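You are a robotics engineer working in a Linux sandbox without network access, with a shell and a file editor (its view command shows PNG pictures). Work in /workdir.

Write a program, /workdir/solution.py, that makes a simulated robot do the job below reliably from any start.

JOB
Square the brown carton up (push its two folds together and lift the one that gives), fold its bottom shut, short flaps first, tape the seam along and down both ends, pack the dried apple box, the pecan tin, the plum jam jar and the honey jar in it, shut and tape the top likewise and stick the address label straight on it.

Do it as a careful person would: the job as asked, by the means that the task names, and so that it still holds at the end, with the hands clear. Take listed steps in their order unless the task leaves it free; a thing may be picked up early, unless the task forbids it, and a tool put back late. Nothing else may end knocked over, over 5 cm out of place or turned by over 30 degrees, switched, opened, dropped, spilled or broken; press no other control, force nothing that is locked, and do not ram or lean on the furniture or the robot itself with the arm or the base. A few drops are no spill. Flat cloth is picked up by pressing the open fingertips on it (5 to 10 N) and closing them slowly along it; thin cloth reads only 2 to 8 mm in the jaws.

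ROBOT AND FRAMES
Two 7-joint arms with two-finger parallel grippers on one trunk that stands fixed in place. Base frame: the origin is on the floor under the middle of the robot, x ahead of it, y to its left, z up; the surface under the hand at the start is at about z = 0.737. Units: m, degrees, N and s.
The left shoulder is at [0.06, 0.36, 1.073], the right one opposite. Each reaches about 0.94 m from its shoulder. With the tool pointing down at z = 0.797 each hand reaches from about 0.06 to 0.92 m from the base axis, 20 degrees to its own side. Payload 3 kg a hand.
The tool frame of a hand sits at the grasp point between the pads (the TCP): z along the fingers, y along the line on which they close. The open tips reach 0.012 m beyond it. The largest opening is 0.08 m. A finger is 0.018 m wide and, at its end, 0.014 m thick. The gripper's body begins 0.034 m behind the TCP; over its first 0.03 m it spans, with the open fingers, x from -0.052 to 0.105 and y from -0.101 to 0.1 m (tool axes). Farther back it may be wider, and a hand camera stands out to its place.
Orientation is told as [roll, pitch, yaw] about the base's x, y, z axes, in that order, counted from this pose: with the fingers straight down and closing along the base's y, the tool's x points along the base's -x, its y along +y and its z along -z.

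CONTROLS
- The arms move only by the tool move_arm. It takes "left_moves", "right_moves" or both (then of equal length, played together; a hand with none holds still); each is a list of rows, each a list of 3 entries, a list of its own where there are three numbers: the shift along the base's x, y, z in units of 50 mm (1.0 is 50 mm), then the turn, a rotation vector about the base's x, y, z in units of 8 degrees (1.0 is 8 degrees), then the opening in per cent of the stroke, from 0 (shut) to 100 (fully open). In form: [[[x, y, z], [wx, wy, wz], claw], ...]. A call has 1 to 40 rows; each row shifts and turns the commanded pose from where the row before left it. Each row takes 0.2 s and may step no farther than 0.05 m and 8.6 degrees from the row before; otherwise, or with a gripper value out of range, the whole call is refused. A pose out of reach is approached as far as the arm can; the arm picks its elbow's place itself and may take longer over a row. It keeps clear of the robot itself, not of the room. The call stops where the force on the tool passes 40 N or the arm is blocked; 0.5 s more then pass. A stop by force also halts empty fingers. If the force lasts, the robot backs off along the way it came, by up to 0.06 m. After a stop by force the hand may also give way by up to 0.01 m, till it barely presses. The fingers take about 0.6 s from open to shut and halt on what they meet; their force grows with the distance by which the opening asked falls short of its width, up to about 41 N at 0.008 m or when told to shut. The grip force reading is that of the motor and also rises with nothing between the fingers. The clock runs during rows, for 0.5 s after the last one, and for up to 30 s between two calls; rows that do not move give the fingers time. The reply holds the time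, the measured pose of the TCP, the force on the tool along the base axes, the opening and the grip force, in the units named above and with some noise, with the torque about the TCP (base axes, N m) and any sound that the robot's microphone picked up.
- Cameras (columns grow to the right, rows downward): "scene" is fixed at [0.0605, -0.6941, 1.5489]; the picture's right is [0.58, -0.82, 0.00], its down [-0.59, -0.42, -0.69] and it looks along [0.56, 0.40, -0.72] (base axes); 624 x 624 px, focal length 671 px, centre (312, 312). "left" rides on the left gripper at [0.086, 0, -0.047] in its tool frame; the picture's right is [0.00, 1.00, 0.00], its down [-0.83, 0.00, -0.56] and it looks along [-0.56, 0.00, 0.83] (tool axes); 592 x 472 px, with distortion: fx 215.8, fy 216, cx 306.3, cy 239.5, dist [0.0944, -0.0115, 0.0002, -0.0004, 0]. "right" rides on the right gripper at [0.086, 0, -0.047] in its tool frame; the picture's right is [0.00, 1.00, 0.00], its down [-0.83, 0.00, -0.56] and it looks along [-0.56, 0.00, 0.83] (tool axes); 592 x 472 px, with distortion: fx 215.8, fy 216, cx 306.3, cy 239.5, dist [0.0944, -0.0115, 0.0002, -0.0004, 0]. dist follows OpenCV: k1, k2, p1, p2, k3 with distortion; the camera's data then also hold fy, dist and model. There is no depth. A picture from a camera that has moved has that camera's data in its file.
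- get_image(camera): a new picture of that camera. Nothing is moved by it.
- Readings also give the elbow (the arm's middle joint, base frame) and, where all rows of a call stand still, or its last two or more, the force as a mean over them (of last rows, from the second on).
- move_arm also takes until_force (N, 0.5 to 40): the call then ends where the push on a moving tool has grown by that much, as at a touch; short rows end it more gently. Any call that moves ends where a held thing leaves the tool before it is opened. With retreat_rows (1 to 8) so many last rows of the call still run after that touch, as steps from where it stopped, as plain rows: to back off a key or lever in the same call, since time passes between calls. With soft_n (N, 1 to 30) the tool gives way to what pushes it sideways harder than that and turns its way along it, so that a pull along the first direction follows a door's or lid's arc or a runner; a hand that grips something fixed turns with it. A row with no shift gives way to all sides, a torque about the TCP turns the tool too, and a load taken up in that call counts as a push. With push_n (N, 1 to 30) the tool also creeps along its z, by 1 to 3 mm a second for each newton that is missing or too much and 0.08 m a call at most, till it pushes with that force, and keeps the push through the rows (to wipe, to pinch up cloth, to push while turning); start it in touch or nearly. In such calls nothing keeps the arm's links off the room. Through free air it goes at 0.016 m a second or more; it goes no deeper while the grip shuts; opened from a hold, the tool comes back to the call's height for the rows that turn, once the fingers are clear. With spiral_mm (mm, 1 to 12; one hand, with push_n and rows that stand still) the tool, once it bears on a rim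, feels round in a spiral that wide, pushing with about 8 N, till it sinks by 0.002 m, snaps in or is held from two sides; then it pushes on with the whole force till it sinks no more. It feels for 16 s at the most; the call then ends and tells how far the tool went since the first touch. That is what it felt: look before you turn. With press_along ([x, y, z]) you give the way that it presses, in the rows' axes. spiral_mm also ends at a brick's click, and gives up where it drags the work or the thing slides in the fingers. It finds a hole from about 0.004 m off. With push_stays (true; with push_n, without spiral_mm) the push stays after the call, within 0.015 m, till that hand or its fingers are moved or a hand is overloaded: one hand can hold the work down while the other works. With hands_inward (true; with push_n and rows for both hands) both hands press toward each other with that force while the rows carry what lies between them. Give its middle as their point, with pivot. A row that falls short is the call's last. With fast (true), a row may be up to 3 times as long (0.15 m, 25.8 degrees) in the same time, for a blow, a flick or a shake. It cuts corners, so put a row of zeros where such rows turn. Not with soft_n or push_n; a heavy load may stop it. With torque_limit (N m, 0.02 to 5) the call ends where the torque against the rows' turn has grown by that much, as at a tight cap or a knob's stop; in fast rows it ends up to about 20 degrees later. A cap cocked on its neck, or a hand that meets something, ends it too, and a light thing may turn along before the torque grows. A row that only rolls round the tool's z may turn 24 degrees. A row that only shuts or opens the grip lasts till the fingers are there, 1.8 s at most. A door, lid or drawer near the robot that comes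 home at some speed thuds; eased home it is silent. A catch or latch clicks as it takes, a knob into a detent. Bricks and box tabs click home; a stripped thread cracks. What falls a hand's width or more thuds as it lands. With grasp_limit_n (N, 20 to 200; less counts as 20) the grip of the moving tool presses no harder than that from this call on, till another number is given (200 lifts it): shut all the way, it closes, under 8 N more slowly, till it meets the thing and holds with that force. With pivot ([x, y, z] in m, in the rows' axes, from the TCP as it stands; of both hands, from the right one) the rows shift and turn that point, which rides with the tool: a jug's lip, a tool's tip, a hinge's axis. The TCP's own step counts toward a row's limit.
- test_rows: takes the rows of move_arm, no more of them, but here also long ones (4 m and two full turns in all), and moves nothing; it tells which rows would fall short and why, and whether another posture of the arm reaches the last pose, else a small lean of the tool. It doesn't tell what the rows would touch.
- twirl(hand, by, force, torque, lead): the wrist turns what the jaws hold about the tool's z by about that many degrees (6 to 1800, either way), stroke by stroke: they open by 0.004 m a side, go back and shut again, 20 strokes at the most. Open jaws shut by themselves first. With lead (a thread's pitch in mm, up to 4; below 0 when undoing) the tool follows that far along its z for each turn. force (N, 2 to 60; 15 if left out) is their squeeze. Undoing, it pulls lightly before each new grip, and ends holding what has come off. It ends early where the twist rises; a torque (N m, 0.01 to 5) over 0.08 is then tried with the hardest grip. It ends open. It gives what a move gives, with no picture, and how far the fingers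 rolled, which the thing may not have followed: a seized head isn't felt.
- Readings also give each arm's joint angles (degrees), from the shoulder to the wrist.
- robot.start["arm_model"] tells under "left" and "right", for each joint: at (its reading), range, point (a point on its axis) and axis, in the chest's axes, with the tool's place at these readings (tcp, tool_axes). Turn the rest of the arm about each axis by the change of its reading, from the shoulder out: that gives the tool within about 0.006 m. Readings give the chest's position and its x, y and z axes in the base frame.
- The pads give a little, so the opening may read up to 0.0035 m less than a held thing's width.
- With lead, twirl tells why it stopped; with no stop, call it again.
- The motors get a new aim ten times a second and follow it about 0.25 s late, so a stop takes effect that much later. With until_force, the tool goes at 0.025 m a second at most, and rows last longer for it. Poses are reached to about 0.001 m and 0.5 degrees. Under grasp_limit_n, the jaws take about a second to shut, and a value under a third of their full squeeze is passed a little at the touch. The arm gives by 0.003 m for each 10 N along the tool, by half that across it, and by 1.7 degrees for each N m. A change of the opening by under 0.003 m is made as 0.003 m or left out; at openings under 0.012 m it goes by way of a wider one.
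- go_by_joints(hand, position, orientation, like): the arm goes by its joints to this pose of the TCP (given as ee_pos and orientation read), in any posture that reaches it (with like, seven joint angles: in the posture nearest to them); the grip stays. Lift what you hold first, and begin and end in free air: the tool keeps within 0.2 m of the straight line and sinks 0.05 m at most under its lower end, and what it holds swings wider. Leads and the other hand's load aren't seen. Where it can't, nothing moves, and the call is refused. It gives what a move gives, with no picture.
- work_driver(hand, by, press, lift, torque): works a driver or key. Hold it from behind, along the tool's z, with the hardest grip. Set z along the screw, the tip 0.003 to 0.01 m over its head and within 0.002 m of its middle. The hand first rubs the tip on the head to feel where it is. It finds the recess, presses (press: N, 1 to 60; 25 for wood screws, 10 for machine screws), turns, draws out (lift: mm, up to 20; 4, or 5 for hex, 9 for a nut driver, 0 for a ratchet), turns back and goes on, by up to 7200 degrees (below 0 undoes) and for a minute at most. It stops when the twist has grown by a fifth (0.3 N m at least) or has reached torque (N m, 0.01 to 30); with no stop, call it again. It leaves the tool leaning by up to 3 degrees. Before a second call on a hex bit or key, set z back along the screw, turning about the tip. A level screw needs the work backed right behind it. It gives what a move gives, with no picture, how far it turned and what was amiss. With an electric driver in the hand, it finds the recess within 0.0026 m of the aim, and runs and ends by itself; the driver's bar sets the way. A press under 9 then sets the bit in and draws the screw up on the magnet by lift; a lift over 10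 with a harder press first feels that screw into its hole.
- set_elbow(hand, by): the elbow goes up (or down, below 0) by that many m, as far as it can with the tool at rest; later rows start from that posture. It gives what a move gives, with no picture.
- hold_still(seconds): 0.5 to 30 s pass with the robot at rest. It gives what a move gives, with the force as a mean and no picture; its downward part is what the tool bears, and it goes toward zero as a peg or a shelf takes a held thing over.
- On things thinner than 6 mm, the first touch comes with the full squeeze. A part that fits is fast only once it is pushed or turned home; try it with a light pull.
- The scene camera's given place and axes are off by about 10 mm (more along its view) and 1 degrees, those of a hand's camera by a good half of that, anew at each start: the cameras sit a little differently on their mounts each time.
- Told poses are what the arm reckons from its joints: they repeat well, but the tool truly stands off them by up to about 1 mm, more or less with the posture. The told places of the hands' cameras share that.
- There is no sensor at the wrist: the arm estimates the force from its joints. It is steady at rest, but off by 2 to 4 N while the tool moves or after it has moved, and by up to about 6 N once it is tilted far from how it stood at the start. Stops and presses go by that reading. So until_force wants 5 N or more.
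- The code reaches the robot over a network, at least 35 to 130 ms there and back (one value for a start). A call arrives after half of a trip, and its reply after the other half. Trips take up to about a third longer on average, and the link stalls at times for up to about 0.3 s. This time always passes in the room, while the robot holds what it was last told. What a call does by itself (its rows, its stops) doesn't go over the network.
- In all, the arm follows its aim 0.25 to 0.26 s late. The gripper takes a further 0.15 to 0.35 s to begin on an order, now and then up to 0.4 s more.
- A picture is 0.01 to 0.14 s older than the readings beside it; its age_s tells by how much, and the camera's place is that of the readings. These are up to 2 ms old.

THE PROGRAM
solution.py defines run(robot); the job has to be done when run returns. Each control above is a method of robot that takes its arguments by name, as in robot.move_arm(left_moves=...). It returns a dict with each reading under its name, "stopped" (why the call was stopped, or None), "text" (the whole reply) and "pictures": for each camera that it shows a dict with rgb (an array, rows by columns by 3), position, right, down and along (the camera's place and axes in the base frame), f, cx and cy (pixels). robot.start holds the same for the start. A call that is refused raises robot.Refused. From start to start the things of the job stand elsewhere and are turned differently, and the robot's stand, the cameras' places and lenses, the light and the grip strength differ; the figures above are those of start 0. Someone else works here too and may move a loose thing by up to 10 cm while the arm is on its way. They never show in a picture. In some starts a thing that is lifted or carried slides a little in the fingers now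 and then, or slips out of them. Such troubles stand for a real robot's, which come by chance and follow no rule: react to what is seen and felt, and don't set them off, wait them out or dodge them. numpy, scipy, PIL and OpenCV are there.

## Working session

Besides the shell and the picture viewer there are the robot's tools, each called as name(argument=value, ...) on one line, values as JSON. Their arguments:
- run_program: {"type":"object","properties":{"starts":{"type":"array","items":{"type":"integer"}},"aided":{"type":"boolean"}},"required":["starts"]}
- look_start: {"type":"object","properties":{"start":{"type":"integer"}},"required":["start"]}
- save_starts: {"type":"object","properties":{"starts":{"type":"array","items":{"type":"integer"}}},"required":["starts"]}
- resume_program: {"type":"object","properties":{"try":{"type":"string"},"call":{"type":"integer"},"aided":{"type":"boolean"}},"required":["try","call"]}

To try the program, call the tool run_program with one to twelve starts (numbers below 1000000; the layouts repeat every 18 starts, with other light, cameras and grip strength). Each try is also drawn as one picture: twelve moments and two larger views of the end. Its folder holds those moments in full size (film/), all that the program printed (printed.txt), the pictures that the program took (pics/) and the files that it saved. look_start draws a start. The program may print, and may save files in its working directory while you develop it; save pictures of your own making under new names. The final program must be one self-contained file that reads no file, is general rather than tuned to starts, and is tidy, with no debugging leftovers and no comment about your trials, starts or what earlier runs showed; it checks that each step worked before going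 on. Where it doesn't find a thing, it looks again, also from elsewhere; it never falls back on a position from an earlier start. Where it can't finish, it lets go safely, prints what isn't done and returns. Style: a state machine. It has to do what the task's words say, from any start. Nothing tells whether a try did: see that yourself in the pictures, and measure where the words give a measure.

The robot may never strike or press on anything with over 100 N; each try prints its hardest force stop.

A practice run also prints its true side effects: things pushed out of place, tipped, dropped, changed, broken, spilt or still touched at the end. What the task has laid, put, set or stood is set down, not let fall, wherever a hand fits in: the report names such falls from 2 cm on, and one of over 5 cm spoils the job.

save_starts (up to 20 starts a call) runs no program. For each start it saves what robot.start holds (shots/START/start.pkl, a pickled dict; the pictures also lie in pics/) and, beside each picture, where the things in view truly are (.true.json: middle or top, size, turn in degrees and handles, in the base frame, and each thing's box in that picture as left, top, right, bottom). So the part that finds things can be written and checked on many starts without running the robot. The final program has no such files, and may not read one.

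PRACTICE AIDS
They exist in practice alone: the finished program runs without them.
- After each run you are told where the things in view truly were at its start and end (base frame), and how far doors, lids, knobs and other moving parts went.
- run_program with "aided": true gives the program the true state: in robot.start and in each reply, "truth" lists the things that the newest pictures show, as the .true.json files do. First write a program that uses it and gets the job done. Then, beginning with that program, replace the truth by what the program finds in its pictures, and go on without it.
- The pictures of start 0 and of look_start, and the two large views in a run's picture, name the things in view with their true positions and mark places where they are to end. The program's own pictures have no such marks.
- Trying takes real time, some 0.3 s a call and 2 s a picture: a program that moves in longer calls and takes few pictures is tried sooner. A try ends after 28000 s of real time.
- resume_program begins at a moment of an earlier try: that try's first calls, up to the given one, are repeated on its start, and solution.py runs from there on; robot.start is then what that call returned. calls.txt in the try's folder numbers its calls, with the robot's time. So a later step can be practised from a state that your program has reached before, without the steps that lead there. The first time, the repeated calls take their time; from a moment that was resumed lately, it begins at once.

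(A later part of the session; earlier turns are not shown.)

```bash
cd /workdir && for f in e1 e3 e7 e9 e12 e13; do echo "=== $f"; cat exp/$f.py; done
```

```text
=== e1
def run(robot):
    b=Bot(robot); b.verbose=True
    c=V(*b.T['brown carton']['centre']); z0=c[2]-0.002
    yaw=-100.3; u=V(cosd(yaw),sind(yaw),0); f=np.cross(Z,u)   # u: to the right, f: forward
    o=V(c[0],c[1],z0)
    hinge=o+u*(0.12-0.012)+Z*0.004
    def pose(th,comp,lean,sh):
        r=cosd(th)*u+sind(th)*Z; t=sind(th)*u-cosd(th)*Z
        n=cosd(lean)*u+sind(lean)*Z; zt=sind(lean)*u-cosd(lean)*Z
        P=hinge+(0.17-comp)*r+sh*u
        out=max(0.004*(t@n),0.004*n[2])
        return (P+n*(0.009+out)-zt*0.003,tool(zt,n))
    def stop(lean,sh):
        n=-cosd(lean)*u+sind(lean)*Z; zt=-sind(lean)*u-cosd(lean)*Z
        corner=hinge-u*(0.24-sh)+Z*(-0.002+0.016*max(0,-sind(lean)))
        return (corner+n*0.009-zt*0.012,tool(zt,n))
    p,R=pose(2,-0.02,15,0); pl,Rl=stop(-3,0)
    b.path(left=(pl+Z*0.1,Rl),right=(p+Z*0.1,R),claw=50)
    b.path(left=(pl,Rl),right=(p,R),step=0.02)
    b.path(right=pose(2,0.011,15,0),step=0.003); b.pic()
    b.path(right=[pose(6,0.013,15,0),pose(10,0.015,15,0)],step=0.005)
    b.path(right=[pose(20,0.005,15,0),pose(30,0.002,20,0)],step=0.01)
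    for th,ll,sh in ((40,-5,0.03),(50,-10,0.06),(60,-17,0.08),(70,-17,0.08),(75,-17,0.08)):
        b.path(right=pose(th,0.001,35,sh),left=stop(ll,sh),step=0.01)
    b.pic(); b.pic('left')
    b.path(left=stop(-17,0.04),step=0.005)
    b.move('left',b.pos('left')+Z*0.1);b.move('left',pl-u*0.2+Z*0.2); b.pic()
    for th in (80,90,100,110,120,130):
        b.path(right=pose(th,0.002,35,0.08),step=0.01,tag=str(th))
    b.pic()
    for th in (120,110,100,90,80):
        b.path(right=pose(th,0.0,35,0.08),step=0.01,tag=str(th))
    b.move('right',b.pos('right')+u*0.05,step=0.004);b.pic()
    b.still(5); b.pic()
=== e3
def run(robot):
    b=Bot(robot); b.verbose=True
    yaw=-100.3; u=V(cosd(yaw),sind(yaw),0); f=np.cross(Z,u)
    o=V(0.611,-0.296,0.737)
    R=tool(-Z*cosd(15)+u*sind(15),-u)
    def top(th,comp):
        return (o-u*0.085+0.17*(cosd(th)*u+sind(th)*Z)+Z*(0.008+0.014-comp),R)
    b.path(left=top(77,-0.06))
    b.path(left=top(77,-0.005),step=0.02)
    b.path(left=[top(77,0.001)]*5,push_n=15,push_stays=True,press_along=[0,0,-1])
    b.move('right',b.pos('right')+u*0.03+Z*0.02,step=0.02)
    b.path(left=[top(th,0.001) for th in (80,85,90)],step=0.01,push_n=15,push_stays=True,press_along=[0,0,-1])
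    b.move('right',o+u*0.15-f*0.2+Z*0.25,rpy2R([0,0,20]))
    b.pic('right')
    b.path(left=[top(th,0.001) for th in (95,100,105,110,115)],step=0.01,push_n=10,push_stays=True,press_along=[0,0,-1])
    for mx in (160,):
        b.path(left=[top(th,0.001) for th in np.linspace(120,mx,6)],step=0.015,tag=str(mx))
        b.still(2,'left')
        for a in (150,140,130,120,110,100,90):
            if a<mx: b.path(left=[top(a+5,-0.002),top(a,-0.003)],step=0.015,tag=str(a))
        b.path(left=top(90,-0.03))
        b.pic('right')
    b.still(20); b.pic()
=== e7
def run(robot):
    b=Bot(robot); b.verbose=True
    b.pic()
    pl,pr=b.pos('left'),b.pos('right'); u=unit(pr-pl); u[2]=0; f=np.cross(Z,u)
    C=V(0.604,-0.312,0.826)
    k=dict(push_n=8,hands_inward=True)
    E=V(0.58,-0.30,0)
    seq={h:[] for h in H}
    for ph in np.linspace(0,90,13):
        c=C+(E-C)*ph/90; c[2]=0.737+0.1355*sind(ph)+0.089*cosd(ph)+0.012
        Q=rot(Z,11.5*ph/90)@rot(-u,ph)
        for h in H: seq[h].append((c+Q@(b.pos(h)-C),Q@b.R(h)))
    b.path(**seq,step=0.025,turn=8,**k); b.pic()
    log(b.joints('left'),b.joints('right'))
    b.path(**{h:(b.pos(h)-Z*0.012,None) for h in H},step=0.003,**k)
    b.path(left=(b.pos('left')+Y*0.04,None),right=(b.pos('right')-Y*0.04,None),step=0.02)
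    b.path(left=(b.pos('left')+Z*0.25,None),right=(b.pos('right')+Z*0.25,None))
    b.path(left=(V(0.55,-0.05,1.12),DOWN),right=(V(0.55,-0.55,1.12),DOWN))
    b.pic(); 
    for n,t in b.fresh.items():
        if 'carton' in n: log(n,t.get('centre'),t.get('pivot'),t.get('now'))
=== e9
def run(robot):
    b=Bot(robot); b.verbose=True; b.pic()
    C,u=carton(b); C[2]=0.920; f=np.cross(Z,u)
    def at(s,r,a,lean):
        R=rot(f*s,lean)@tool(-Z,-f)
        P=C+s*u*(0.122-r*sind(a))+Z*(r*cosd(a)+0.002)+f*0.026+s*u*0.007*np.clip(3*cosd(a),-1,1)
        yy=R[:,1]*np.sign(R[:,1]@u*s)
        return (P+yy*0.047-R[:,2]*0.012,R)
    def go(r,aa,**k): b.path(right=[at(1,r,a,5) for a in aa],left=[at(-1,r,a,5) for a in aa],step=0.015,**k)
    log(at(1,0.05,0,5))
    b.claw=dict(left=100,right=100)
    go(0.12,(-10,)); go(0.06,(-12,))
    go(0.05,(10,25,40,55,70,85,100,112,125)); b.pic()
    go(0.05,(110,90,70,50,30)); go(0.12,(10,)); b.pic()
    b.move('left',V(0.5,0.05,1.1),DOWN)
    C,u=carton(b); C[2]=0.920; f=np.cross(Z,u)
    g=C-f*0.087+Z*0.078; R=tool(-Z,-u)
    b.move('right',g+Z*0.05,R,claw=40); b.move('right',g,R,step=0.02); b.grip(0,'right')
    E=V(0.57,-0.26,0.92); tot=-np.degrees(np.arctan2(u[1],u[0]))
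    b.path(right=[(C+(E-C)*t+rot(Z,tot*t)@(g-C),rot(Z,tot*t)@R) for t in np.linspace(0,1,20)])
    b.grip(40,'right'); b.move('right',b.pos('right')+Z*0.06); b.pic()
    C,u=carton(b); C[2]=0.924; f=np.cross(Z,u)
    def at(s,r,a):
        n=-s*f; R=tool(n*sind(55)-Z*cosd(55),Z)
        P=C+s*f*(0.087-r*sind(a)+0.002*cosd(a))+Z*(r*cosd(a)+0.002*sind(a))
        return (P-R@V(-0.009 if a>35 else 0.009,0,0.012),R)
    def go(r,aa,**k): b.path(right=[at(-1,r,a) for a in aa],left=[at(1,r,a) for a in aa],step=0.015,**k)
    b.path(right=(at(-1,0.1,-25)[0]+Z*0.05,DOWN),claw=100)
    b.path(right=at(-1,0.1,-25),left=at(1,0.1,-25),claw=100); go(0.06,(-10,)); b.pic()
    for a in (10,20,30,45,60,75,90,100): go(0.05,(a,),tag=str(a))
    b.pic()
    go(0.05,(80,60,40,20)); b.pic()
=== e12
def run(robot):
    b=Bot(robot); b.verbose=True
    b.path(**{h:(b.pos(h)+Z*0.1,None) for h in H})
    b.move('left',V(0.5,0.05,1.1),DOWN); b.pic()
    C,u=carton(b); C[2]=0.920; f=np.cross(Z,u)
    g=C-f*0.087+Z*0.078; R=tool(-Z,-u)
    b.move('right',g+Z*0.05,R,claw=40); b.move('right',g,R,step=0.02); b.grip(0,'right')
    E=V(0.57,-0.26,0.92); tot=-np.degrees(np.arctan2(u[1],u[0]))
    b.path(right=[(C+(E-C)*t+rot(Z,tot*t)@(g-C),rot(Z,tot*t)@R) for t in np.linspace(0,1,20)])
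    b.grip(40,'right'); b.move('right',b.pos('right')+Z*0.06); b.pic()
    C,u=carton(b); C[2]=0.924; f=np.cross(Z,u)
    def at(s,r,a,lean=55):
        n=-s*f; R=tool(n*sind(lean)-Z*cosd(lean),Z)
        P=C+s*f*(0.087-r*sind(a)+0.002*cosd(a))+Z*(r*cosd(a)+0.002*sind(a))
        N=s*f*cosd(a)+Z*sind(a)
        return (P-R[:,2]*0.012+N*0.009*abs(N@R[:,0]),R)
    def go(r,aa,**k): b.path(right=[at(-1,r,a) for a in aa],left=[at(1,r,a) for a in aa],step=0.015,**k)
    def sh(s,r,a):
        R=tool(-Z,f)
        P=C+s*u*(0.122-r*sind(a))+Z*(r*cosd(a)-0.002)-f*0.026+s*u*0.007*np.clip(3*cosd(a),-1,1)
        return (P+s*u*0.047-R[:,2]*0.012,R)
    b.path(right=(at(-1,0.1,-25)[0]+Z*0.05,DOWN),claw=100)
    for over in (0,131,137,143):
        if over:
            for s in (1,-1):
                b.path(right=sh(s,0.15,20)); b.path(right=[sh(s,0.05,a) for a in (60,90,110,over)],step=0.015); b.still(15,'right')
                b.path(right=[sh(s,0.05,a) for a in (110,90,60)]+[sh(s,0.15,20)],step=0.015)
            b.pic(); C,u=carton(b); C[2]=0.924; f=np.cross(Z,u)
        b.path(right=at(-1,0.12,-25),left=at(1,0.12,-25),claw=100); go(0.07,(-10,))
        for a in (10,15,20,25,30,35,40):
            go(0.07,(a,),tag=str(a))
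            if abs(b.F('left')[1])>25: b.still(5,*H); break
        else: break
        go(0.07,(-10,)); b.path(right=at(-1,0.15,-25),left=at(1,0.2,-50))
    b.pic()
=== e13
def run(robot):
    b=Bot(robot); b.verbose=True; b.pic()
    C,u=carton(b); C[2]=0.924; f=np.cross(Z,u)
    def at(s,r,a,lean=55):
        n=-s*f; R=tool(n*sind(lean)-Z*cosd(lean),Z)
        P=C+s*f*(0.087-r*sind(a)+0.002*cosd(a))+Z*(r*cosd(a)+0.002*sind(a))
        N=s*f*cosd(a)+Z*sind(a)
        return (P-R[:,2]*0.012+N*0.009*abs(N@R[:,0]),R)
    def go(r,aa,**k): b.path(right=[at(-1,r,a) for a in aa],left=[at(1,r,a) for a in aa],step=0.015,**k)
    go(0.055,(50,)); go(0.04,(65,80,90)); go(0.04,(95,)); b.still(10,*H); b.pic()
    go(0.04,(80,60,40)); go(0.08,(0,)); go(0.15,(-30,))
    b.path(left=(V(0.45,-0.1,1.1),DOWN),right=(V(0.55,-0.55,1.05),DOWN)); b.pic()
    t=b.T['red tape gun']; c=V(*t['centre']); gx=V(cosd(t['yaw']),sind(t['yaw']),0); gy=np.cross(Z,gx)
    g=V(-0.052,-0.0175)
    R=tool(-Z,-gx); p=c+g[0]*gx+g[1]*gy
    b.move('right',p+Z*0.1,R,claw=60); b.move('right',p,R,step=0.02); b.move('right',p,R)
    b.grip(0,'right'); b.move('right',p+Z*0.03,R,step=0.01); b.move('right',p+Z*0.3,R,step=0.02)
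    r=V(-0.1935,-0.033,0)
    def gun(P,e):
        R=tool(f,-u*cosd(e)+Z*sind(e)); return (P-R@r,R)
    b.path(right=gun(C+u*0.16+Z*0.08,100),step=0.03,turn=5); b.pic()
    C,u=carton(b); C[2]=0.926; f=np.cross(Z,u)
    RL=rot(Z,-30)@rot(f,-10)@tool(-Z,-u)
    b.move('left',C-u*0.05+Z*0.09,RL); b.move('left',C-u*0.05+Z*0.014,RL,step=0.01)
    b.path(left=[(None,None)]*8,push_n=25,push_stays=True,press_along=[0,0,-1])
    b.pic('left'); b.pic('right'); b.pic(); carton(b)
    log(b.joints('left'),b.joints('right'))
```

```bash
cd /workdir && for f in e16 e23 e26 e28 e30; do echo "=== $f"; cat exp/$f.py; done; cat tools/lib.py; cat /tmp/t1.py; cat tools/show.sh tools/last.sh
```

```text
=== e16
def run(robot):
    b=Bot(robot); b.verbose=True; b.claw['right']=0; z0=0.737
    b.move('left',b.pos('left')+Z*0.08); b.move('left',V(0.5,-0.02,1.05),DOWN)
    c=V(0.584,-0.607,0.766); gx=V(cosd(-16),sind(-16),0); gy=np.cross(Z,gx); R=tool(-Z,-gx); p=c-0.052*gx-0.0175*gy
    b.move('right',p+Z*0.25,R); b.move('right',p+Z*0.02,R); b.move('right',p,R,step=0.005); b.grip(60,'right'); b.move('right',p+Z*0.25,R)
    b.pic(); C,u=carton(b); f=np.cross(Z,u)
    # carton frame: centre of bounding box
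    C[2]=z0+0.093; up=0.012
    def both(c,ph,gap,g=12):
        Q=rot(f,ph); d={}
        for h,s in (('left',1),('right',-1)):
            n=-s*f; x=Q@(-Z); l=g*cosd(ph)
            R=tool(n*cosd(l)+x*sind(l),x)
            d[h]=(c+Q@(Z*up)-n*(0.089+gap+0.009*abs(sind(l)))-R[:,2]*0.012,R)
        return d
    for h in H:
        p,R=both(C+Z*0.2,0,0.06)[h]
        like=[40,55,-15,85,105,75,-135] if h=='left' else [-12,35,-20,115,75,98,-155]
        b.take(robot.go_by_joints(hand=h,position=p.tolist(),orientation=R2rpy(R).tolist(),like=like)); b.report('gbj',[h]); log(b.joints(h))
    b.path(**both(C,0,0.02),claw=60,step=0.03); b.pic(); log(b.joints('left'),b.joints('right'))
    b.path(**both(C,0,0),step=0.005)
    k=dict(push_n=10,hands_inward=True)
    b.path(left=[(None,None)]*8,right=[(None,None)]*8,**k)
    d={h:b.pos(h)-both(C,0,0)[h][0] for h in H}; log(d)
    seq=[both(C+Z*(0.124*sind(ph)+0.093*abs(cosd(ph))-0.093+0.015)-f*0.03*ph/180,ph,0) for ph in np.linspace(0,180,25)]
    b.path(**{h:[(q[h][0]+d[h],q[h][1]) for q in seq] for h in H},step=0.025,turn=8.3,**k)
    b.path(**{h:(b.pos(h)-Z*0.015,None) for h in H},step=0.004,**k); b.pic(); log(b.joints('left'),b.joints('right'))
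    b.path(left=(b.pos('left')+f*0.04,None),right=(b.pos('right')-f*0.04,None),step=0.02)
    b.path(**{h:(b.pos(h)+Z*0.2,None) for h in H})
    b.path(left=(V(0.55,-0.1,1.05),DOWN),right=(V(0.55,-0.5,1.05),DOWN)); b.pic()
    C,u=carton(b); u=u*np.sign(u[0]); f=np.cross(Z,u); C[2]=z0+0.097
    def at(s,r,a,lean):
        R=tool(-s*f*sind(lean)-Z*cosd(lean),s*f)
        P=C+s*f*(0.085-r*sind(a))+Z*r*cosd(a); N=-(s*f*cosd(a)+Z*sind(a))
        return (P-R[:,2]*0.012+N*0.009*abs(N@R[:,0]),R)
    def go(r,aa,lean=5,**k): b.path(right=[at(-1,r,a,lean) for a in aa],left=[at(1,r,a,lean) for a in aa],step=0.015,**k)
    b.claw=dict(left=100,right=100)
    go(0.15,(-30,),15); go(0.12,(7,),10); go(0.06,(14,),10); b.pic(); log(b.joints('left'),b.joints('right'))
    go(0.06,(0,-15,-30,-45,-60,-75,-85)); b.still(6,*H); go(0.06,(-60,-40,-25)); go(0.16,(-25,)); b.pic()
=== e23
def run(robot):
    b=Bot(robot); z0=0.737
    def where():
        b.pic(); C,u=carton(b); u=u*np.sign(u[0]); C[2]=z0; return C,u,np.cross(Z,u)
    C,u,f=where(); b.verbose=True
    RL=rot(f,-20)@tool(-Z,-u); g=C+f*0.087+Z*0.172
    b.path(left=[(g+Z*0.06,RL),(g,RL)],claw=40,step=0.03); b.grip(0,'left')
    Q=rot(u,-15); hp=C+f*0.085+Z*0.101; b.move('left',hp+Q@(g-hp),Q@RL)
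    def at(s,r,a,lean):
        R=tool(-s*f*sind(lean)-Z*cosd(lean),s*f)
        P=C+Z*0.101+s*f*(0.085-r*sind(a))+Z*r*cosd(a); N=-(s*f*cosd(a)+Z*sind(a))
        return (P-R[:,2]*0.012+N*0.009*abs(N@R[:,0]),R)
    def go(r,aa,lean=5,**k): b.path(right=[at(-1,r,a,lean) for a in aa],step=0.02,**k)
    b.claw['right']=100
    go(0.15,(-30,),15); go(0.12,(7,),12); go(0.06,(14,),12)
    go(0.06,(0,-15),12); go(0.06,(-30,-45,-60,-75,-85)); b.still(6,*H); go(0.06,(-60,-40,-25)); go(0.16,(-25,))
    b.grip(40,'left'); b.move('left',b.pos('left')+Z*0.08)
    b.verbose=False; b.watch=['brown carton','dried apple box','pecan tin']
    b.path(left=(V(0.5,0.15,1.05),DOWN),right=(V(0.5,-0.4,1.08),DOWN)); b.pic('left'); b.pic()
    def get(h,n,hz,off,xh,lean=0):
      for k in range(3):
        t=b.T[n]; c=V(*t['centre']); c[2]=z0+hz; a=V(cosd(t['yaw']),sind(t['yaw']),0)
        if 'jar' in n: a=unit(xh)
        a=a*np.sign(a@xh); R=tool(-Z*cosd(lean)-a*sind(lean),a); p=c-a*off
        b.path(**{h:[(V(*b.pos(h)[:2],z0+0.25),None),(V(p[0],p[1],z0+0.25),R),(p+Z*0.05,R),(p+Z*0.02,R),(p,R)]},claw=90)
        b.grip(0,h,grasp_limit_n=20 if 'apple' in n else 200); b.move(h,p+Z*0.07,R,step=0.02)
        if not b.last['stopped'] and b.last[h+'_grip_width']>0.047: return R
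    R=get('left','pecan tin',0.022,0,Y)
    p=V(0.66,-0.06,z0+0.022)
    b.move('left',p+Z*0.07,R); b.move('left',p,R,step=0.015); b.grip(90,'left',grasp_limit_n=200); b.move('left',p+Z*0.2); b.move('left',V(0.5,0.3,1.08),DOWN)
    for n,s,hz,lean,x,lean2 in (('pecan tin',1,0.022,0,0.019,8),('dried apple box',-1,0.026,12,0.026,0)):
        C,u,f=where()
        get('right',n,hz,0.006,-X+Y)
        R0=tool(-Z,f); R=rot(f,lean)@R0; D=C-f*0.027
        p=D+u*s*x+Z*(0.008+hz+0.002); m=p-u*s*0.016
        b.path(right=[(V(*b.pos('right')[:2],z0+0.24),None),(V(m[0],m[1],z0+0.24)-f*0.01,R),(m+Z*0.07-f*0.01,R)])
        b.path(right=[(m+Z*0.05,R),(m+Z*0.015,R),(p+Z*0.008,R),(p,R)],step=0.015); log(b.joints('right')); b.grip(85,'right',grasp_limit_n=200)
        xb=x+0.012*sind(lean); R2=rot(f,lean2)@R0
        q=D+u*s*(xb-0.045)+Z*0.024-R2[:,2]*0.012
        b.move('right',p+Z*0.035-u*s*0.008,R,step=0.015); b.move('right',q+Z*0.028,R2,claw=0); b.grip(0,'right')
        b.path(right=[(q,R2),(D+u*s*0.008+Z*0.036,rot(f,lean/3)@R0)],step=0.008)
        for c in (50,100): b.grip(c,'right')
        b.move('right',D+u*s*0.013+Z*0.036)
        b.move('right',D+Z*0.045,R0,claw=90); b.move('right',D+Z*0.25)
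    for n,s,lean in (('honey jar',1,15),('plum jam jar',-1,5)):
        C,u,f=where(); b.watch=['brown carton','honey jar','plum jam jar']
        get('right',n,0.046,0,-X-s*Y,lean)
        R=tool(-Z*cosd(lean)+s*f*sind(lean),-s*f); p=C+s*f*(0.028+lean*0.0008)+Z*(0.005+0.046)
        b.path(right=[(V(*b.pos('right')[:2],z0+0.25),None),(V(p[0],p[1],z0+0.25),R),(p+Z*0.06,R)])
        b.move('right',p+Z*0.01,R,step=0.015); b.move('right',p,R,step=0.005); b.grip(85,'right',grasp_limit_n=200); b.move('right',p+Z*0.2)
    b.move('right',C-u*0.15+Z*0.27,DOWN,claw=40)
    C,u,f=where(); b.verbose=True; b.watch=['brown carton']
    def sh(s,a,r,lean):
        R=rot(f,-s*lean)@tool(-Z,-u); N=s*u*cosd(a)+Z*sind(a)
        P=C+s*u*(0.120-r*sind(a))+Z*(0.095+r*cosd(a))+N*0.004-f*0.026
        out=R[:,0]*np.sign(R[:,0]@u*s)
        if a<=lean: return (P+out*0.009+R[:,2]*0.000,R)
        return (P+out*0.008*np.clip(3*(N@out),-1,1)-R[:,2]*0.011,R)
    for s in (-1,1):
        p,R=sh(s,-10,0.085,45); b.path(right=[(p+Z*0.06,R),(p,R)],step=0.03)
        for q in ((10,.085,45),(30,.085,45),(45,.085,45),(60,.07,30),(75,.06,10),(90,.05,0),(110,.04,0),(128,.04,0)): b.path(right=sh(s,*q),step=0.012,tag=str(q))
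        b.still(4,'right')
        b.path(right=[sh(s,*q) for q in ((100,.04,0),(80,.04,0),(50,.06,0),(20,.14,0))],step=0.02)
        C,u,f=where()
    C[2]=z0+0.101
    def hold(h): return (C-f*0.025+Z*(h-0.002+0.012),tool(-Z,-f))
    def at(s,r,a,lean=55):
        n=-s*f; R=tool(n*sind(lean)-Z*cosd(lean),Z)
        P=C+s*f*(0.087-r*sind(a)+0.002*cosd(a))+Z*(r*cosd(a)+0.002*sind(a))
        N=s*f*cosd(a)+Z*sind(a)
        return (P-R[:,2]*0.012+N*0.009*abs(N@R[:,0]),R)
    p,R=at(1,0.08,-35,88)
    b.path(right=hold(0.13),left=(p+Z*0.1,R),claw=100); b.move('left',p,R); log(b.joints('left'))
    b.path(right=hold(0.04)); b.path(right=hold(-0.004),step=0.01); b.pic()
    for a in (0,15,30,42): b.path(left=at(1,0.068,a,88),step=0.01,tag=str(a))
    b.pic(); b.path(right=[(b.pos('right')+Z*0.03-f*0.01,None),(b.pos('right')+Z*0.12-f*0.15,None)])
    b.path(left=[at(1,0.062,60,75),at(1,0.055,80,60),at(1,0.052,90,55)],step=0.012)
    b.path(left=[(None,None)]*5,push_n=20,push_stays=True,press_along=[0,0,-1])
    p,R=at(-1,0.1,-75,75)
    b.move('right',p+Z*0.15,DOWN); b.path(right=[(p+Z*0.12,R),(p,R),at(-1,0.075,-65,75)]); b.pic(); log(b.joints('right'))
    for aa in ((-45,-30),(-15,0),(15,30),(45,60),(75,90)): b.path(right=[at(-1,min(0.072,0.09-a*0.00045),a,min(75,110-a*0.6)) for a in aa],step=0.015,tag=str(aa))
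    def go(r,aa,**k): b.path(right=[at(-1,r,a) for a in aa],left=[at(1,r,a) for a in aa],step=0.015,**k)
    go(0.05,(94,)); b.still(10,*H)
    go(0.05,(80,60,40)); go(0.08,(0,)); go(0.15,(-30,))
    b.path(left=(V(0.5,0.05,1.05),DOWN),right=(V(0.5,-0.55,1.05),DOWN)); b.pic()
=== e26
def run(robot):
    import time; t0=time.time(); b=Bot(robot); z0=0.737; b.moments=True
    def home(h,p,like=[0,-4,0,128,0,55,0]):
        b.take(robot.go_by_joints(hand=h,position=list(p),orientation=[0,0,0],like=like))
    def where():
        b.pic(); t=b.T['brown carton']; u=V(cosd(t['yaw']),sind(t['yaw']),0); u=u*np.sign(u[0]); f=np.cross(Z,u); C=V(*t['centre'])+f*0.087; C[2]=z0+0.105; return C,u,f
    def inhand():
        t=b.fresh.get('red tape gun')
        if t: log('  gun in hand',(1000*b.R('right').T@(V(*t['centre'])-b.pos('right'))).round(1),t['yaw'],t['tilt'])
    home('right',(0.5,-0.4,1.08)); home('left',(0.5,0.1,1.08)); b.pic(); b.pic('right')
    t=b.T['red tape gun']; c=V(*t['centre']); gx=V(cosd(t['yaw']),sind(t['yaw']),0); gy=np.cross(Z,gx)
    Rg=tool(-Z,-gx); pg=c-0.052*gx-0.0175*gy
    b.path(right=[(pg+Z*0.2,Rg),(pg+Z*0.02,Rg),(pg,Rg)],claw=60)
    b.grip(0,'right',grasp_limit_n=200); b.pic('right'); inhand(); b.move('right',pg+Z*0.03,step=0.01); b.move('right',pg+Z*0.25,step=0.02); inhand()
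    C,u,f=where(); inhand()
    r=V(-0.1935,-0.033,0)
    def gun(x,z,e):
        R=tool(f,-u*cosd(e)+Z*sind(e)); return (C+u*x+Z*z-R@r,R)
    b.path(right=gun(0.16,0.1,100),step=0.03,turn=6); inhand(); b.pic('right')
    RL=rot(Z,-35)@rot(f,-15)@tool(-Z,-u)
    b.path(left=[(C-u*0.05+Z*0.1,RL)],claw=100); b.move('left',C-u*0.05+Z*0.016,RL,step=0.01)
    b.path(left=[(None,None)]*8,push_n=25,push_stays=True,press_along=[0,0,-1]); b.pic('left'); log(b.joints('left'))
    b.verbose=True
    b.path(right=gun(0.155,-0.055,105),step=0.02); inhand()
    b.path(right=gun(0.142,-0.055,105),step=0.005,tag='free'); b.pic('left')
    def roller(): q=b.pos('right')+b.R('right')@r-C; log('  roller',(1000*V(q@u,q@f,q[2])).round(1),'real',round(time.time()-t0),'t',b.last['t'])
    def on(x,z,a,e,F=7):
        n=V(cosd(a),sind(a)); lever=0.196*sind(a-(180-e-9.7)); d=0.012-max(0.003,F*(0.15+29.7*lever**2)/1000)-0.001
        return gun(x+n[0]*d,z+n[1]*d,e)
    k=dict(rel=True)
    b.aim['right']=(b.pos('right'),b.R('right'))
    b.path(right=on(.124,-.055,0,105),step=0.005,tag='wall',**k); roller()
    b.path(right=on(.124,0,0,105),step=0.01,tag='up',**k); roller()
    b.path(right=[on(.124,0,a,105) for a in (30,60,90)]+[on(.11,0,90,105)],step=0.008,**k); roller()
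    b.path(right=on(0.02,0,90,100),step=0.012,**k); roller(); inhand(); b.pic('left')
    RL=tool(-f*sind(55)-Z*cosd(55),Z)
    b.move('left',b.pos('left')+Z*0.03); b.move('left',b.pos('left')+Z*0.03+f*0.15)
    b.move('left',C+f*0.07+Z*0.05,RL);  log(b.joints('left')); b.move('left',C+f*0.07+Z*0.014,RL,step=0.01)
    b.path(left=[(None,None)]*8,push_n=20,push_stays=True,press_along=[0,0,-1])
    b.path(right=[on(x,0,90,e) for x,e in zip(np.linspace(0.02,-0.10,12),np.linspace(100,30,12))],step=0.025,**k); roller(); inhand()
    b.path(right=[on(-.124,0,a,30) for a in (90,120,150,180)]+[on(-.124,-.01,180,30)],step=0.008,**k); roller()
    b.path(right=on(-.124,-.06,180,30),step=0.01,**k); roller(); log(b.joints('right'))
    for e in (40,45,50,55):
        b.path(right=[on(-.124,-0.06,180,e-2),on(-.124,-0.06,180,e)],tag=str(e),**k); roller()
        if 'snap' in b.last['text']: break
    b.path(right=[gun(-0.165,-0.055,e),gun(-0.18,0.07,e)],step=0.015); inhand()
    b.move('left',b.pos('left')+Z*0.15); b.verbose=False; b.moments=False
    b.path(right=[(pg+Z*0.28,Rg),(pg+Z*0.02,Rg)]); inhand(); b.pic('right'); b.move('right',pg,Rg,step=0.005); b.grip(60,'right'); b.move('right',pg+Z*0.25)
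    home('right',(0.5,-0.4,1.08)); home('left',(0.5,0.1,1.08))
    b.move('right',C+u*0.16+Z*0.1,tool(-Z,unit(u-f))); b.pic('right')
    b.move('right',C-u*0.17+Z*0.12,DOWN); b.pic('right'); b.move('right',V(0.4,-0.55,1.1)); b.pic()
    log('real',round(time.time()-t0))
=== e28
def run(robot):
    b=Bot(robot); z0=0.737; b.watch=['address label']; b.verbose=True; b.angles=lambda:''
    b.thing=lambda n:(lambda t:f"{t['centre']} y{t['yaw']:.0f} t{t['tilt']} z{t['foot_top_z']}" if t else '')(b.fresh.get(n))
    b.path(left=[(b.pos('left')+Z*0.08,None),(V(0.55,0.05,1.03),DOWN)]); b.pic('left')
    b.pic(); t=b.T['brown carton']; f=-V(cosd(t['yaw']),sind(t['yaw']),0); u=np.cross(f,Z); C=V(*t['centre']); C[2]=z0+0.178; log(C)
    t=b.T['address label']; c=V(*t['centre']); a=V(-sind(t['yaw']),cosd(t['yaw']),0); n=np.cross(Z,a)
    R=tool(a*sind(57)-Z*cosd(57),n); g=c-a*0.054+Z*0.010
    b.path(left=[(g-a*0.04+Z*0.1,R),(g-a*0.03,R)],right=look_pose(C-f*0.27+u*0.1+Z*0.07,C+Z*0.02,-Z),claw=50); b.move('left',g,R,step=0.01); b.pic('left')
    b.move('left',g+Z*0.006+a*0.003,R,claw=0,step=0.001,grasp_limit_n=20); b.still(0.5,'left'); b.pic('left')
    b.path(left=[(g-a*0.0+Z*0.03,R),(g-a*0.03+Z*0.06,R)],step=0.01)
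    b.move('left',g-a*0.08+Z*0.22,R,step=0.02)
    def at(x,h,l): return (C+f*0.03+u*x+Z*h,tool(u*sind(l)-Z*cosd(l),f))
    b.path(left=at(-0.03,0.12,55),step=0.03)
    b.path(left=[at(0.045-np.sqrt(0.109**2-h*h),h,l) for h,l in ((0.09,53),(0.07,50),(0.05,46),(0.035,44))],step=0.01); b.pic('right')
    b.path(left=at(-0.062,0.024,42),step=0.004); b.pic('right')
    p,R=b.aim['left']; up=R[:,1]*np.sign(R[2,1])
    b.move('left',p+up*0.006,R,claw=15,step=0.002,grasp_limit_n=200); b.pic('right')
    b.move('left',p+up*0.02,R,claw=50,step=0.005); b.pic('right')
    b.move('left',b.pos('left')-u*0.015,step=0.004); b.pic('right')
    b.move('left',b.pos('left')-u*0.02,step=0.004); b.pic('right')
    b.move('left',b.pos('left')-u*0.02+Z*0.05,step=0.01); b.pic('right')
    R=tool(u*sind(10)-Z*cosd(10),-u)
    b.move('left',C+f*0.03+Z*0.08,R,claw=0); b.pic('left')
    b.move('left',C+f*0.03+Z*0.016,R,step=0.015); b.path(left=[(None,None)]*6,push_n=8,press_along=[0,0,-1]); b.pic('right')
    b.move('left',b.pos('left')+u*0.03,step=0.005,push_n=6,press_along=[0,0,-1]); b.move('left',b.pos('left')+Z*0.05); b.pic('right'); log(b.T['brown carton'],b.T['address label'])
=== e30
def run(robot):
    b=Bot(robot); out=[]; b.watch=[]
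    def view(target,dist,yaw,tilt):
        a=V(cosd(yaw),sind(yaw),0); d=a*sind(tilt)-Z*cosd(tilt)
        return look_pose(np.array(target)-d*dist,target,a)
    def pic(h,tag):
        p=b.pic(h); out.append(dict(tag=tag,hand=h,pic=p,pos=b.pos(h),R=b.R(h),w=b.last[h+'_grip_width']))
    z=0.74
    b.path(left=view(V(0.62,0.08,z),0.48,0,18),right=view(V(0.62,-0.42,z),0.48,0,18),claw=100); pic('left','over'); pic('right','over')
    t=b.T['brown carton']; u=V(cosd(t['yaw']),sind(t['yaw']),0); c=V(*t['centre'])+u*0.085; z0=t['foot_top_z'][0]
    m=V(min(c[0],0.62),c[1],z)
    b.move('left',V(0.45,0.3,1.1),DOWN)
    for yaw,tilt in ((75,25),(0,38),(-75,25)):
        b.move('right',*view(m,0.42 if yaw else 0.46,yaw,tilt)); pic('right','cal')
    t=b.T.get('red tape gun')
    if t:
        g=V(*t['centre']); b.move('right',*view(g,0.4,t['yaw'],15)); b.move('right',*view(g,0.27,t['yaw'],15)); pic('right','gun')
        b.move('right',V(*b.pos('right')[:2],1.1))
    b.move('right',V(0.4,-0.65,1.1),DOWN)
    for yaw,tilt,dy in ((-100,30,0.05),(-50,40,0.03),(10,25,0.15)):
        b.move('left',*view(m+Y*dy,0.46,yaw,tilt)); pic('left','cal')
    for n in ('dried apple box','pecan tin','plum jam jar','honey jar','address label'):
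        g=V(*b.T[n]['centre']); yaw=np.degrees(np.arctan2(g[1]-0.36,g[0]-0.06))
        b.move('left',*view(g,0.24,yaw,22)); pic('left',n)
    b.pic('scene')
    pickle.dump(dict(shots=out,T=b.T,z0=z0),open('survey.pkl','wb'))
import pickle,glob,time,os
for _f in sorted(glob.glob('/workdir/src/[a-y]_*.py')): exec(compile(open(_f).read(),_f,'exec'))
np.set_printoptions(precision=2,suppress=True,linewidth=200)
def survey(i):
    d=pickle.load(open(f'/workdir/data/s{i}.pkl','rb')); cams={h:Camera() for h in HANDS}
    for s in d['shots']: s['view']=View(cams[s['hand']],s['pic'],(s['pos'],s['R']),s['w'])
    d['cams']=cams; return d
PAL=dict(table=(90,150,170),card=(170,130,70),orange=(255,120,0),yellow=(255,255,0),red=(255,0,0),green=(0,200,0),blue=(0,0,255),white=(255,255,255))
def classes(v):
    im=np.full(v.rgb.shape,110,np.uint8); im[v.colours['dark']]=40; im[~v.valid]=0
    for k,c in PAL.items():
        if k in v.colours: im[v.colours[k]]=c
    return im
def overlay(v,solids,im=None,col=(255,0,255)):
    im=np.clip(v.rgb,0,255).astype(np.uint8) if im is None else im
    for s in solids:
        for p in outline(v,s,3.0)[1]: im[int(round(p[1])),int(round(p[0]))]=col
    return im
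def sheet(ims,cols,scale=1,path='/workdir/view/m.png'):
    ims=[cv2.resize(i,None,fx=scale,fy=scale,interpolation=cv2.INTER_AREA if scale<1 else cv2.INTER_NEAREST) for i in ims]
    ims+=[np.zeros_like(ims[0])]*(-len(ims)%cols)
    cv2.imwrite(path,np.vstack([np.hstack(ims[k:k+cols]) for k in range(0,len(ims),cols)])[:,:,::-1])
def calibrated(i):
    d=survey(i); x=pickle.load(open('/workdir/data/cal.pkl','rb'))[i]; d['cams']['left'].mount,d['cams']['right'].mount=x[4:10],x[10:]; d['flat']=x[:3]; return d
exec(open('/workdir/tools/lib.py').read())
ims=[];out={}
for i in range(18):
    d=survey(i); t0=time.time(); cams=d['cams']
    over=[s['view'] for s in d['shots'] if s['tag']=='over']; views=[s['view'] for s in d['shots'] if s['tag'] in('over','cal')]
    probes=[(np.vstack([frame(.37,.235,.01,3),frame(.2,.1,.01,2)]),'card',1),(frame(.45,.315,0,3),'not card',1)]
    p,sc=search(over,probes,grid(span(.62,.26,.02),span(-.25,.4,.02),span(-90,48,6)),.74)
    p2,q=fit(over,lambda x:placed(lying_carton(2),x,x[3]),[*p,.74],[.02,.02,5,.01],'card',reaches=(14,8))
    flat=lying_carton(2)
    def model(x):
        cams['left'].mount,cams['right'].mount=x[4:10],x[10:]
        return placed(flat,x,x[3])
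    x,q=fit(views,model,[*p2[:3],d["z0"],*np.zeros(12)],[.02,.02,5,.0001]+([.005,.005,.01]+[.7]*3)*2,'card',reaches=(12,6,3,3)); model(x)
    t=d['T']['brown carton']; c=(np.array(t['centre'])+np.array(d['T']['brown carton back wall']['centre']))/2
    print(i,'sc %.2f q %.2f rms %.2f mean %.2f'%(sc,q,np.sqrt(np.median(fit.debug**2)),np.median(fit.debug)),'err',(x[:2]-c[:2])*1000,'%.1f z %.1f'%(x[2]-t['yaw'],(x[3]-d['z0'])*1000),x[4:7]*1000,x[7:10],'%.1fs'%(time.time()-t0))
    out[i]=x
    if i in (3,9,17): ims+=[classes(v) for v in over]
pickle.dump(out,open('/workdir/data/cal.pkl','wb'))
sheet(ims,3,0.85)
#!/bin/bash
sed 's/[bflr]bf=\(89\|90\) //g; s/[lr]w=\(89\|90\) //g; s/ e[01]\/[01] / /g; s/; the commanded pose is now the measured one//; s/, /,/g; s/\[0\./[./g; s/,0\./,./g; s/-0\./-./g; s/ t90//' ${1:-$(/workdir/tools/last.sh)}/log.txt | cut -c1-220
#!/bin/bash
ls -d /workdir/runs/* | sort | tail -1
```

View /workdir/view/lay.png

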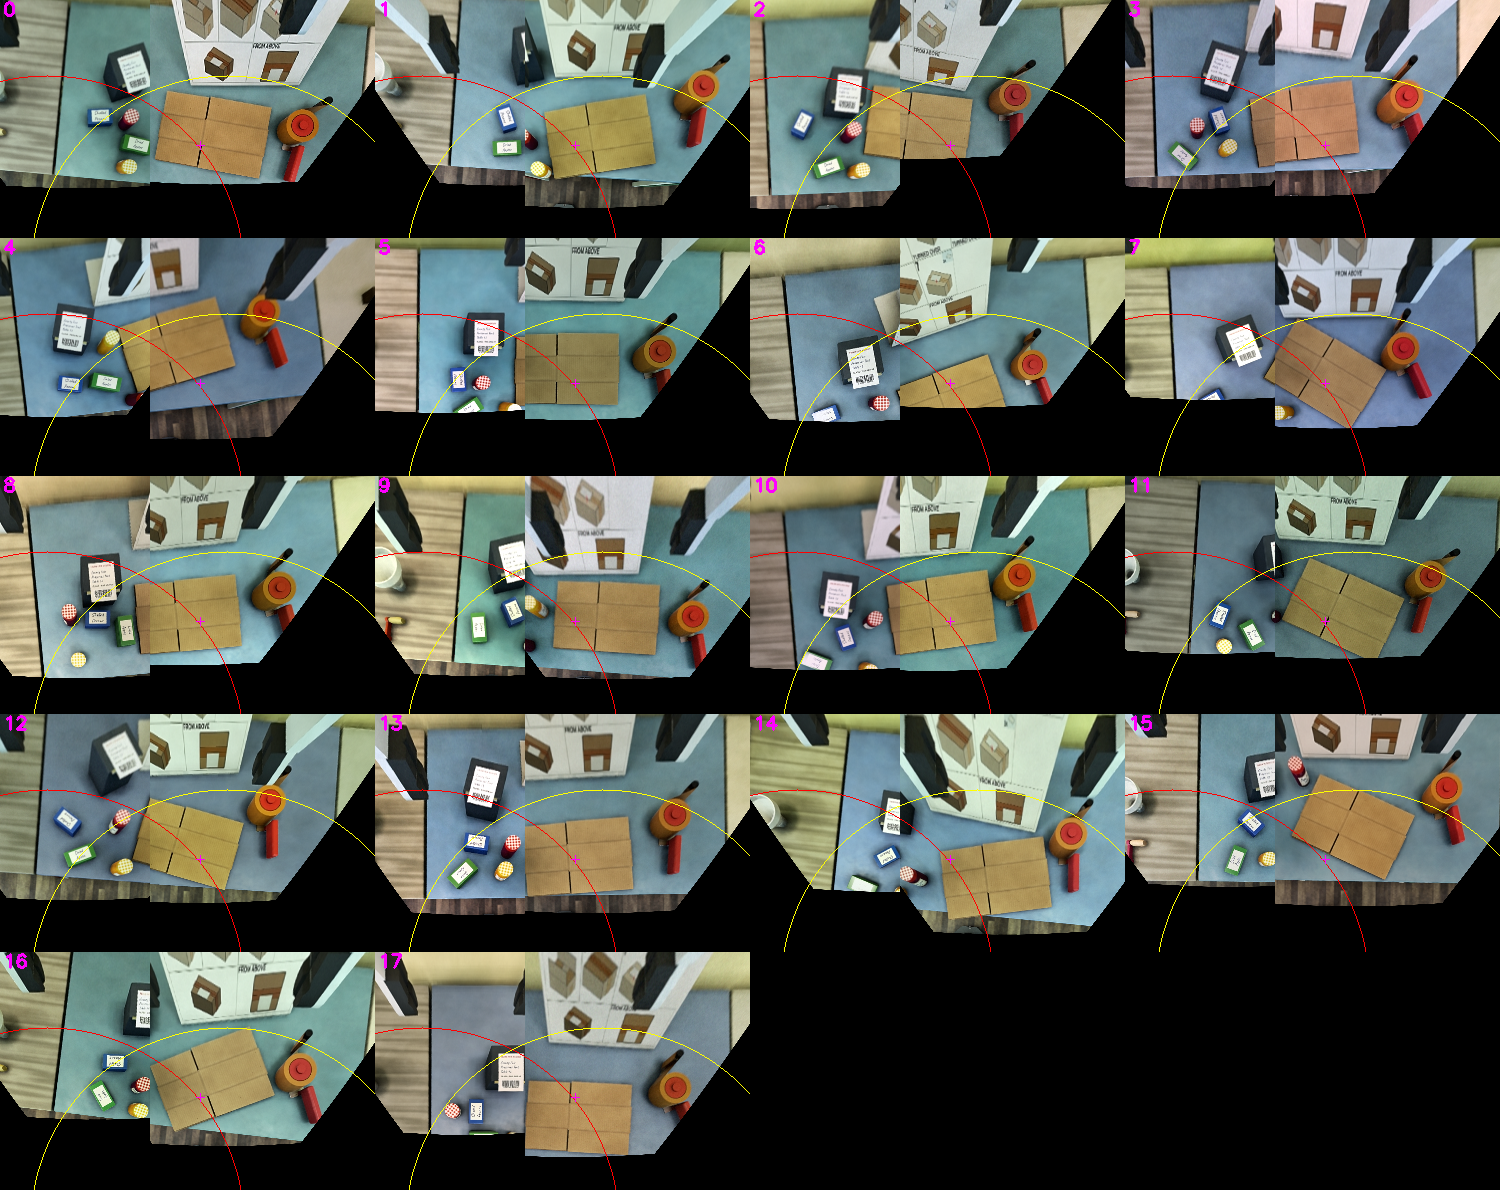

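```bash
cd /workdir && for f in e6 e11 e18; do echo "=== $f"; cat exp/$f.py; done; cat /tmp/t2.py | head -40; ls runs | tail -30; nproc; free -g
```

```text
=== e6
def run(robot):
    b=Bot(robot); b.verbose=True
    yaw=-101.5; u=V(cosd(yaw),sind(yaw),0); f=np.cross(Z,u)
    b.pic()
    C=V(0.603,-0.312,0.885)
    def rows(dl,dr,n=1,**k):
        b.take(robot.move_arm(left_moves=[[(dl/n/0.05).tolist(),[0,0,0],b.claw['left']]]*n,right_moves=[[(dr/n/0.05).tolist(),[0,0,0],b.claw['right']]]*n,**k)); b.report('r',H)
    rows(-u*0.03,u*0.03)
    def hand(P,n,g):
        R=tool(cosd(g)*n-sind(g)*Z,(cosd(g)*Z+sind(g)*n)); return (P-R@V(0.009,0,0.012),R)
    def both(C,gap,g): return dict(left=hand(C-u*(0.124+gap),u,g),right=hand(C+u*(0.124+gap),-u,g))
    rows(Z*0.2,Z*0.2,5)
    b.path(left=(None,DOWN),right=(None,DOWN))
    b.path(**both(C+Z*0.12,0.05,80),claw=70)
    for g in (18,5):
        b.path(**both(C+Z*0.02,0.03,g),claw=70)
        b.path(**both(C,0.0,g),step=0.01); log(b.joints('left'),b.joints('right'))
        k=dict(push_n=10,hands_inward=True)
        rows(0*Z,0*Z,8,**k)
        rows(Z*0.015,Z*0.015,4,**k)
        b.still(3,*H); b.pic()
        rows(-Z*0.015,-Z*0.015,4,**k)
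        rows(-u*0.02,u*0.02,2)
    b.pic('left')
=== e11
def run(robot):
    b=Bot(robot); b.verbose=True; b.pic()
    C,u=carton(b); C[2]=0.920; f=np.cross(Z,u)
    def at(s,r,a,lean):
        R=rot(f*s,lean)@tool(-Z,-f)
        P=C+s*u*(0.122-r*sind(a))+Z*(r*cosd(a)+0.002)+f*0.026+s*u*0.007*np.clip(3*cosd(a),-1,1)
        yy=R[:,1]*np.sign(R[:,1]@u*s)
        return (P+yy*0.047-R[:,2]*0.012,R)
    def go(r,aa,**k): b.path(right=[at(1,r,a,5) for a in aa],left=[at(-1,r,a,5) for a in aa],step=0.015,**k)
    for t in (3,10,30,30):
        b.still(t,*H)
        go(0.05,(110,90,70,50)); b.still(5,*H)
        go(0.05,(70,90,110,125))
    for i in range(3):
        go(0.05,(110,90,70,50,70,90,110,125,110,90,70,50)); go(0.05,(70,90,110,125))
    go(0.05,(110,90,70,50)); b.still(30,*H)
=== e18
def run(robot):
    b=Bot(robot); z0=0.737
    b.watch=['brown carton inside'][:0]+['brown carton','dried apple box','pecan tin']
    b.path(left=(V(0.5,0.15,1.05),DOWN),right=(V(0.5,-0.4,1.08),tool(-Z,-Y))); b.pic('left'); b.pic()
    def where():
        b.pic(); C,u=carton(b); u=u*np.sign(u[0]); C[2]=z0; return C,u,np.cross(Z,u)
    def get(h,n,hz,off,xh,lean=0):
        t=b.T[n]; c=V(*t['centre']); c[2]=z0+hz; a=V(cosd(t['yaw']),sind(t['yaw']),0)
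        if 'jar' in n: a=unit(xh)
        a=a*np.sign(a@xh); R=tool(-Z*cosd(lean)-a*sind(lean),a); p=c-a*off
        b.path(**{h:[(V(*b.pos(h)[:2],z0+0.25),None),(V(p[0],p[1],z0+0.25),R),(p+Z*0.05,R),(p+Z*0.02,R),(p,R)]},claw=90)
        b.grip(0,h,grasp_limit_n=20); b.move(h,p+Z*0.07,R,step=0.02); return R
    R=get('left','pecan tin',0.027,0,Y)
    p=V(0.66,-0.03,z0+0.027)
    b.move('left',p+Z*0.07,R); b.move('left',p,R,step=0.015); b.grip(90,'left',grasp_limit_n=200); b.move('left',p+Z*0.2); b.move('left',V(0.5,0.3,1.08),DOWN)
    for n,s,hz,lean,x,lean2 in (('pecan tin',1,0.027,0,0.020,8),('dried apple box',-1,0.028,12,0.026,0)):
        C,u,f=where()
        get('right',n,hz,0.006,-X-Y)
        R0=tool(-Z,-f); R=rot(f,lean)@R0
        p=C+u*s*x+f*0.026+Z*(0.008+hz+0.002); m=p-u*s*0.016
        b.path(right=[(V(*b.pos('right')[:2],z0+0.24),None),(V(m[0],m[1],z0+0.24),R),(m+Z*0.1,R)])
        b.path(right=[(m+Z*0.015,R),(p+Z*0.008,R),(p,R)],step=0.015); b.grip(85,'right',grasp_limit_n=200); b.pic()
        xb=x+0.012*sind(lean); R2=rot(f,lean2)@R0
        q=C+u*s*(xb-0.045)+f*0.024+Z*0.024-R2[:,2]*0.012
        b.move('right',p+Z*0.03-u*s*0.008,R,step=0.015); b.move('right',q+Z*0.028,R2,claw=0); b.grip(0,'right'); b.move('right',q,step=0.01)
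        b.path(right=(C+u*s*0.008+f*0.024+Z*0.036,rot(f,lean/3)@R0),step=0.006)
        for c in (50,100): b.grip(c,'right')
        for x in (0.011,0.014): b.move('right',C+u*s*x+f*0.024+Z*0.036)
        b.pic(); b.move('right',C+f*0.026+Z*0.045,R0,claw=90); b.move('right',C+f*0.026+Z*0.25)
    b.watch=['brown carton','honey jar','plum jam jar']
    for n,s in (('honey jar',1),('plum jam jar',-1)):
        C,u,f=where()
        get('right',n,0.048,0,-X-s*Y,8)
        R=tool(-Z*cosd(8)+s*f*sind(8),-s*f); p=C+s*f*0.034+Z*(0.004+0.048)
        b.path(right=[(V(*b.pos('right')[:2],z0+0.25),None),(V(p[0],p[1],z0+0.25),R),(p+Z*0.06,R)])
        b.move('right',p+Z*0.01,R,step=0.015); b.move('right',p,R,step=0.005); b.grip(85,'right',grasp_limit_n=200); b.move('right',p+Z*0.2)
    b.move('right',C+u*0.15+Z*0.25,DOWN,claw=100)
    C,u,f=where(); b.verbose=True; b.watch=['brown carton']
    def sh(s,a,r,lean):
        R=rot(f,-s*lean)@tool(-Z,-u); N=s*u*cosd(a)+Z*sind(a)
        P=C+s*u*(0.122-r*sind(a))+Z*(0.097+r*cosd(a))+N*0.002
        out=R[:,0]*np.sign(R[:,0]@u*s)
        if a<lean: return (P+out*0.009+R[:,2]*0.002,R)
        return (P+out*0.009*np.clip(3*(N@out),-1,1)-R[:,2]*0.012,R)
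    for s in (1,-1):
        p,R=sh(s,-10,0.085,30); b.path(right=[(p+Z*0.06,R),(p,R)],step=0.03)
        for q in ((5,.085,30),(15,.085,30),(29,.085,30),(45,.07,20),(65,.06,10),(90,.05,0),(110,.04,0),(125,.04,0)): b.path(right=sh(s,*q),step=0.012,tag=str(q))
        b.still(6,'right'); b.pic()
        b.path(right=[sh(s,*q) for q in ((100,.04,0),(80,.04,0),(50,.06,0),(20,.14,0))],step=0.02)
        C,u,f=where()
exec(open('/workdir/tools/lib.py').read())
S={}
def ring(r,z,x=0,y=0): return drum(r,0,x,y,z)[0]
for i in range(18):
    d=calibrated(i); T=d['T']; z0=d['z0']
    def add(key,name,pts,side=False,blur=0.8,pose=None):
        if pose is None:
            if name not in T: return
            pose=[*T[name]['centre'][:2],T[name]['yaw']]
        P=placed([np.array(pts)],pose,z0)[0]
        for s in d['shots']:
            if s['tag'] not in (name,'over','gun'): continue
            v=s['view']; Q=P
            if np.linalg.norm(v.told_place[:2]-P.mean(0)[:2])>0.35: continue
            if side:
                e=unit(v.told_place-P.mean(0)); n=(P-P.mean(0)); n/=np.linalg.norm(n,axis=1)[:,None]; Q=P[n@e>0.3]
            px=v.project(Q); ok=v.lookup(v.valid,px)
            if ok.sum()<3: continue
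            sm=cv2.GaussianBlur(v.rgb,(0,0),blur); x,y=np.rint(px[ok]).astype(int).T; c=np.median(sm[y,x],0)
            lv=np.percentile(v.rgb.mean(2)[v.mask('table card')],70)
            h=hues(c); S.setdefault(key,[]).append([*h,np.degrees(np.arctan2(h[1],h[0])),np.hypot(*h),c.mean()/lv,i])
    add('card','',frame(.3,.2,.01),pose=d['flat']); add('table','',frame(.46,.32,0),pose=d['flat'])
    add('green top','dried apple box',grid([-.046,.046],[-.015,0,.015],[.034])); add('green side','dried apple box',grid([-.01,0,.01],[-.026,.026],[.017]),True)
    add('blue top','pecan tin',grid([-.04,.04],[-.015,0,.015],[.03])); add('blue side','pecan tin',grid([-.01,0,.01],[-.027,.027],[.015]),True)
    add('tin label','pecan tin',frame(.055,.034,.03))
    for n in ('plum jam jar','honey jar'):
        add(n[:5]+' lid',n,ring(.012,.057),blur=2.5); add(n[:5]+' rim',n,ring(.0255,.051),True); add(n[:5]+' body',n,ring(.025,.008),True)
    add('label','address label',frame(.068,.1,.075)); add('feeder','address label',grid([-.05,.05],[0,.02,.04],[.075]))
    g='red tape gun'; add('handle',g,grid(np.linspace(-.14,-.05,8),[-.0175],[.045])); add('hub',g,ring(.027,.056,.038,.0075)); add('roll',g,ring(.047,.054,.038,.0075)); add('roll side',g,ring(.055,.03,.038,.0075),True)
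for k,v in S.items():
    v=np.array(v); print('%-11s'%k,len(v),*['%s %s'%(n,np.percentile(v[:,j],[0,50,100]).round(0 if n=='ang' else 2)) for j,n in enumerate(('a','b','ang','sat','L'))])
034_start0
034_start12
035_start0
035_start13
036_start0
037_start0
038_start0
039_start0
040_start0
041_start0
042_start0
043_start0
044_start0
044_start1
044_start10
044_start11
044_start2
044_start3
044_start4
044_start5
044_start6
044_start7
044_start8
044_start9
045_start12
045_start13
045_start14
045_start15
045_start16
045_start17
2
               total        used        free      shared  buff/cache   available
Mem:               3           0           3           0           0           3
Swap:              0           0           0
```

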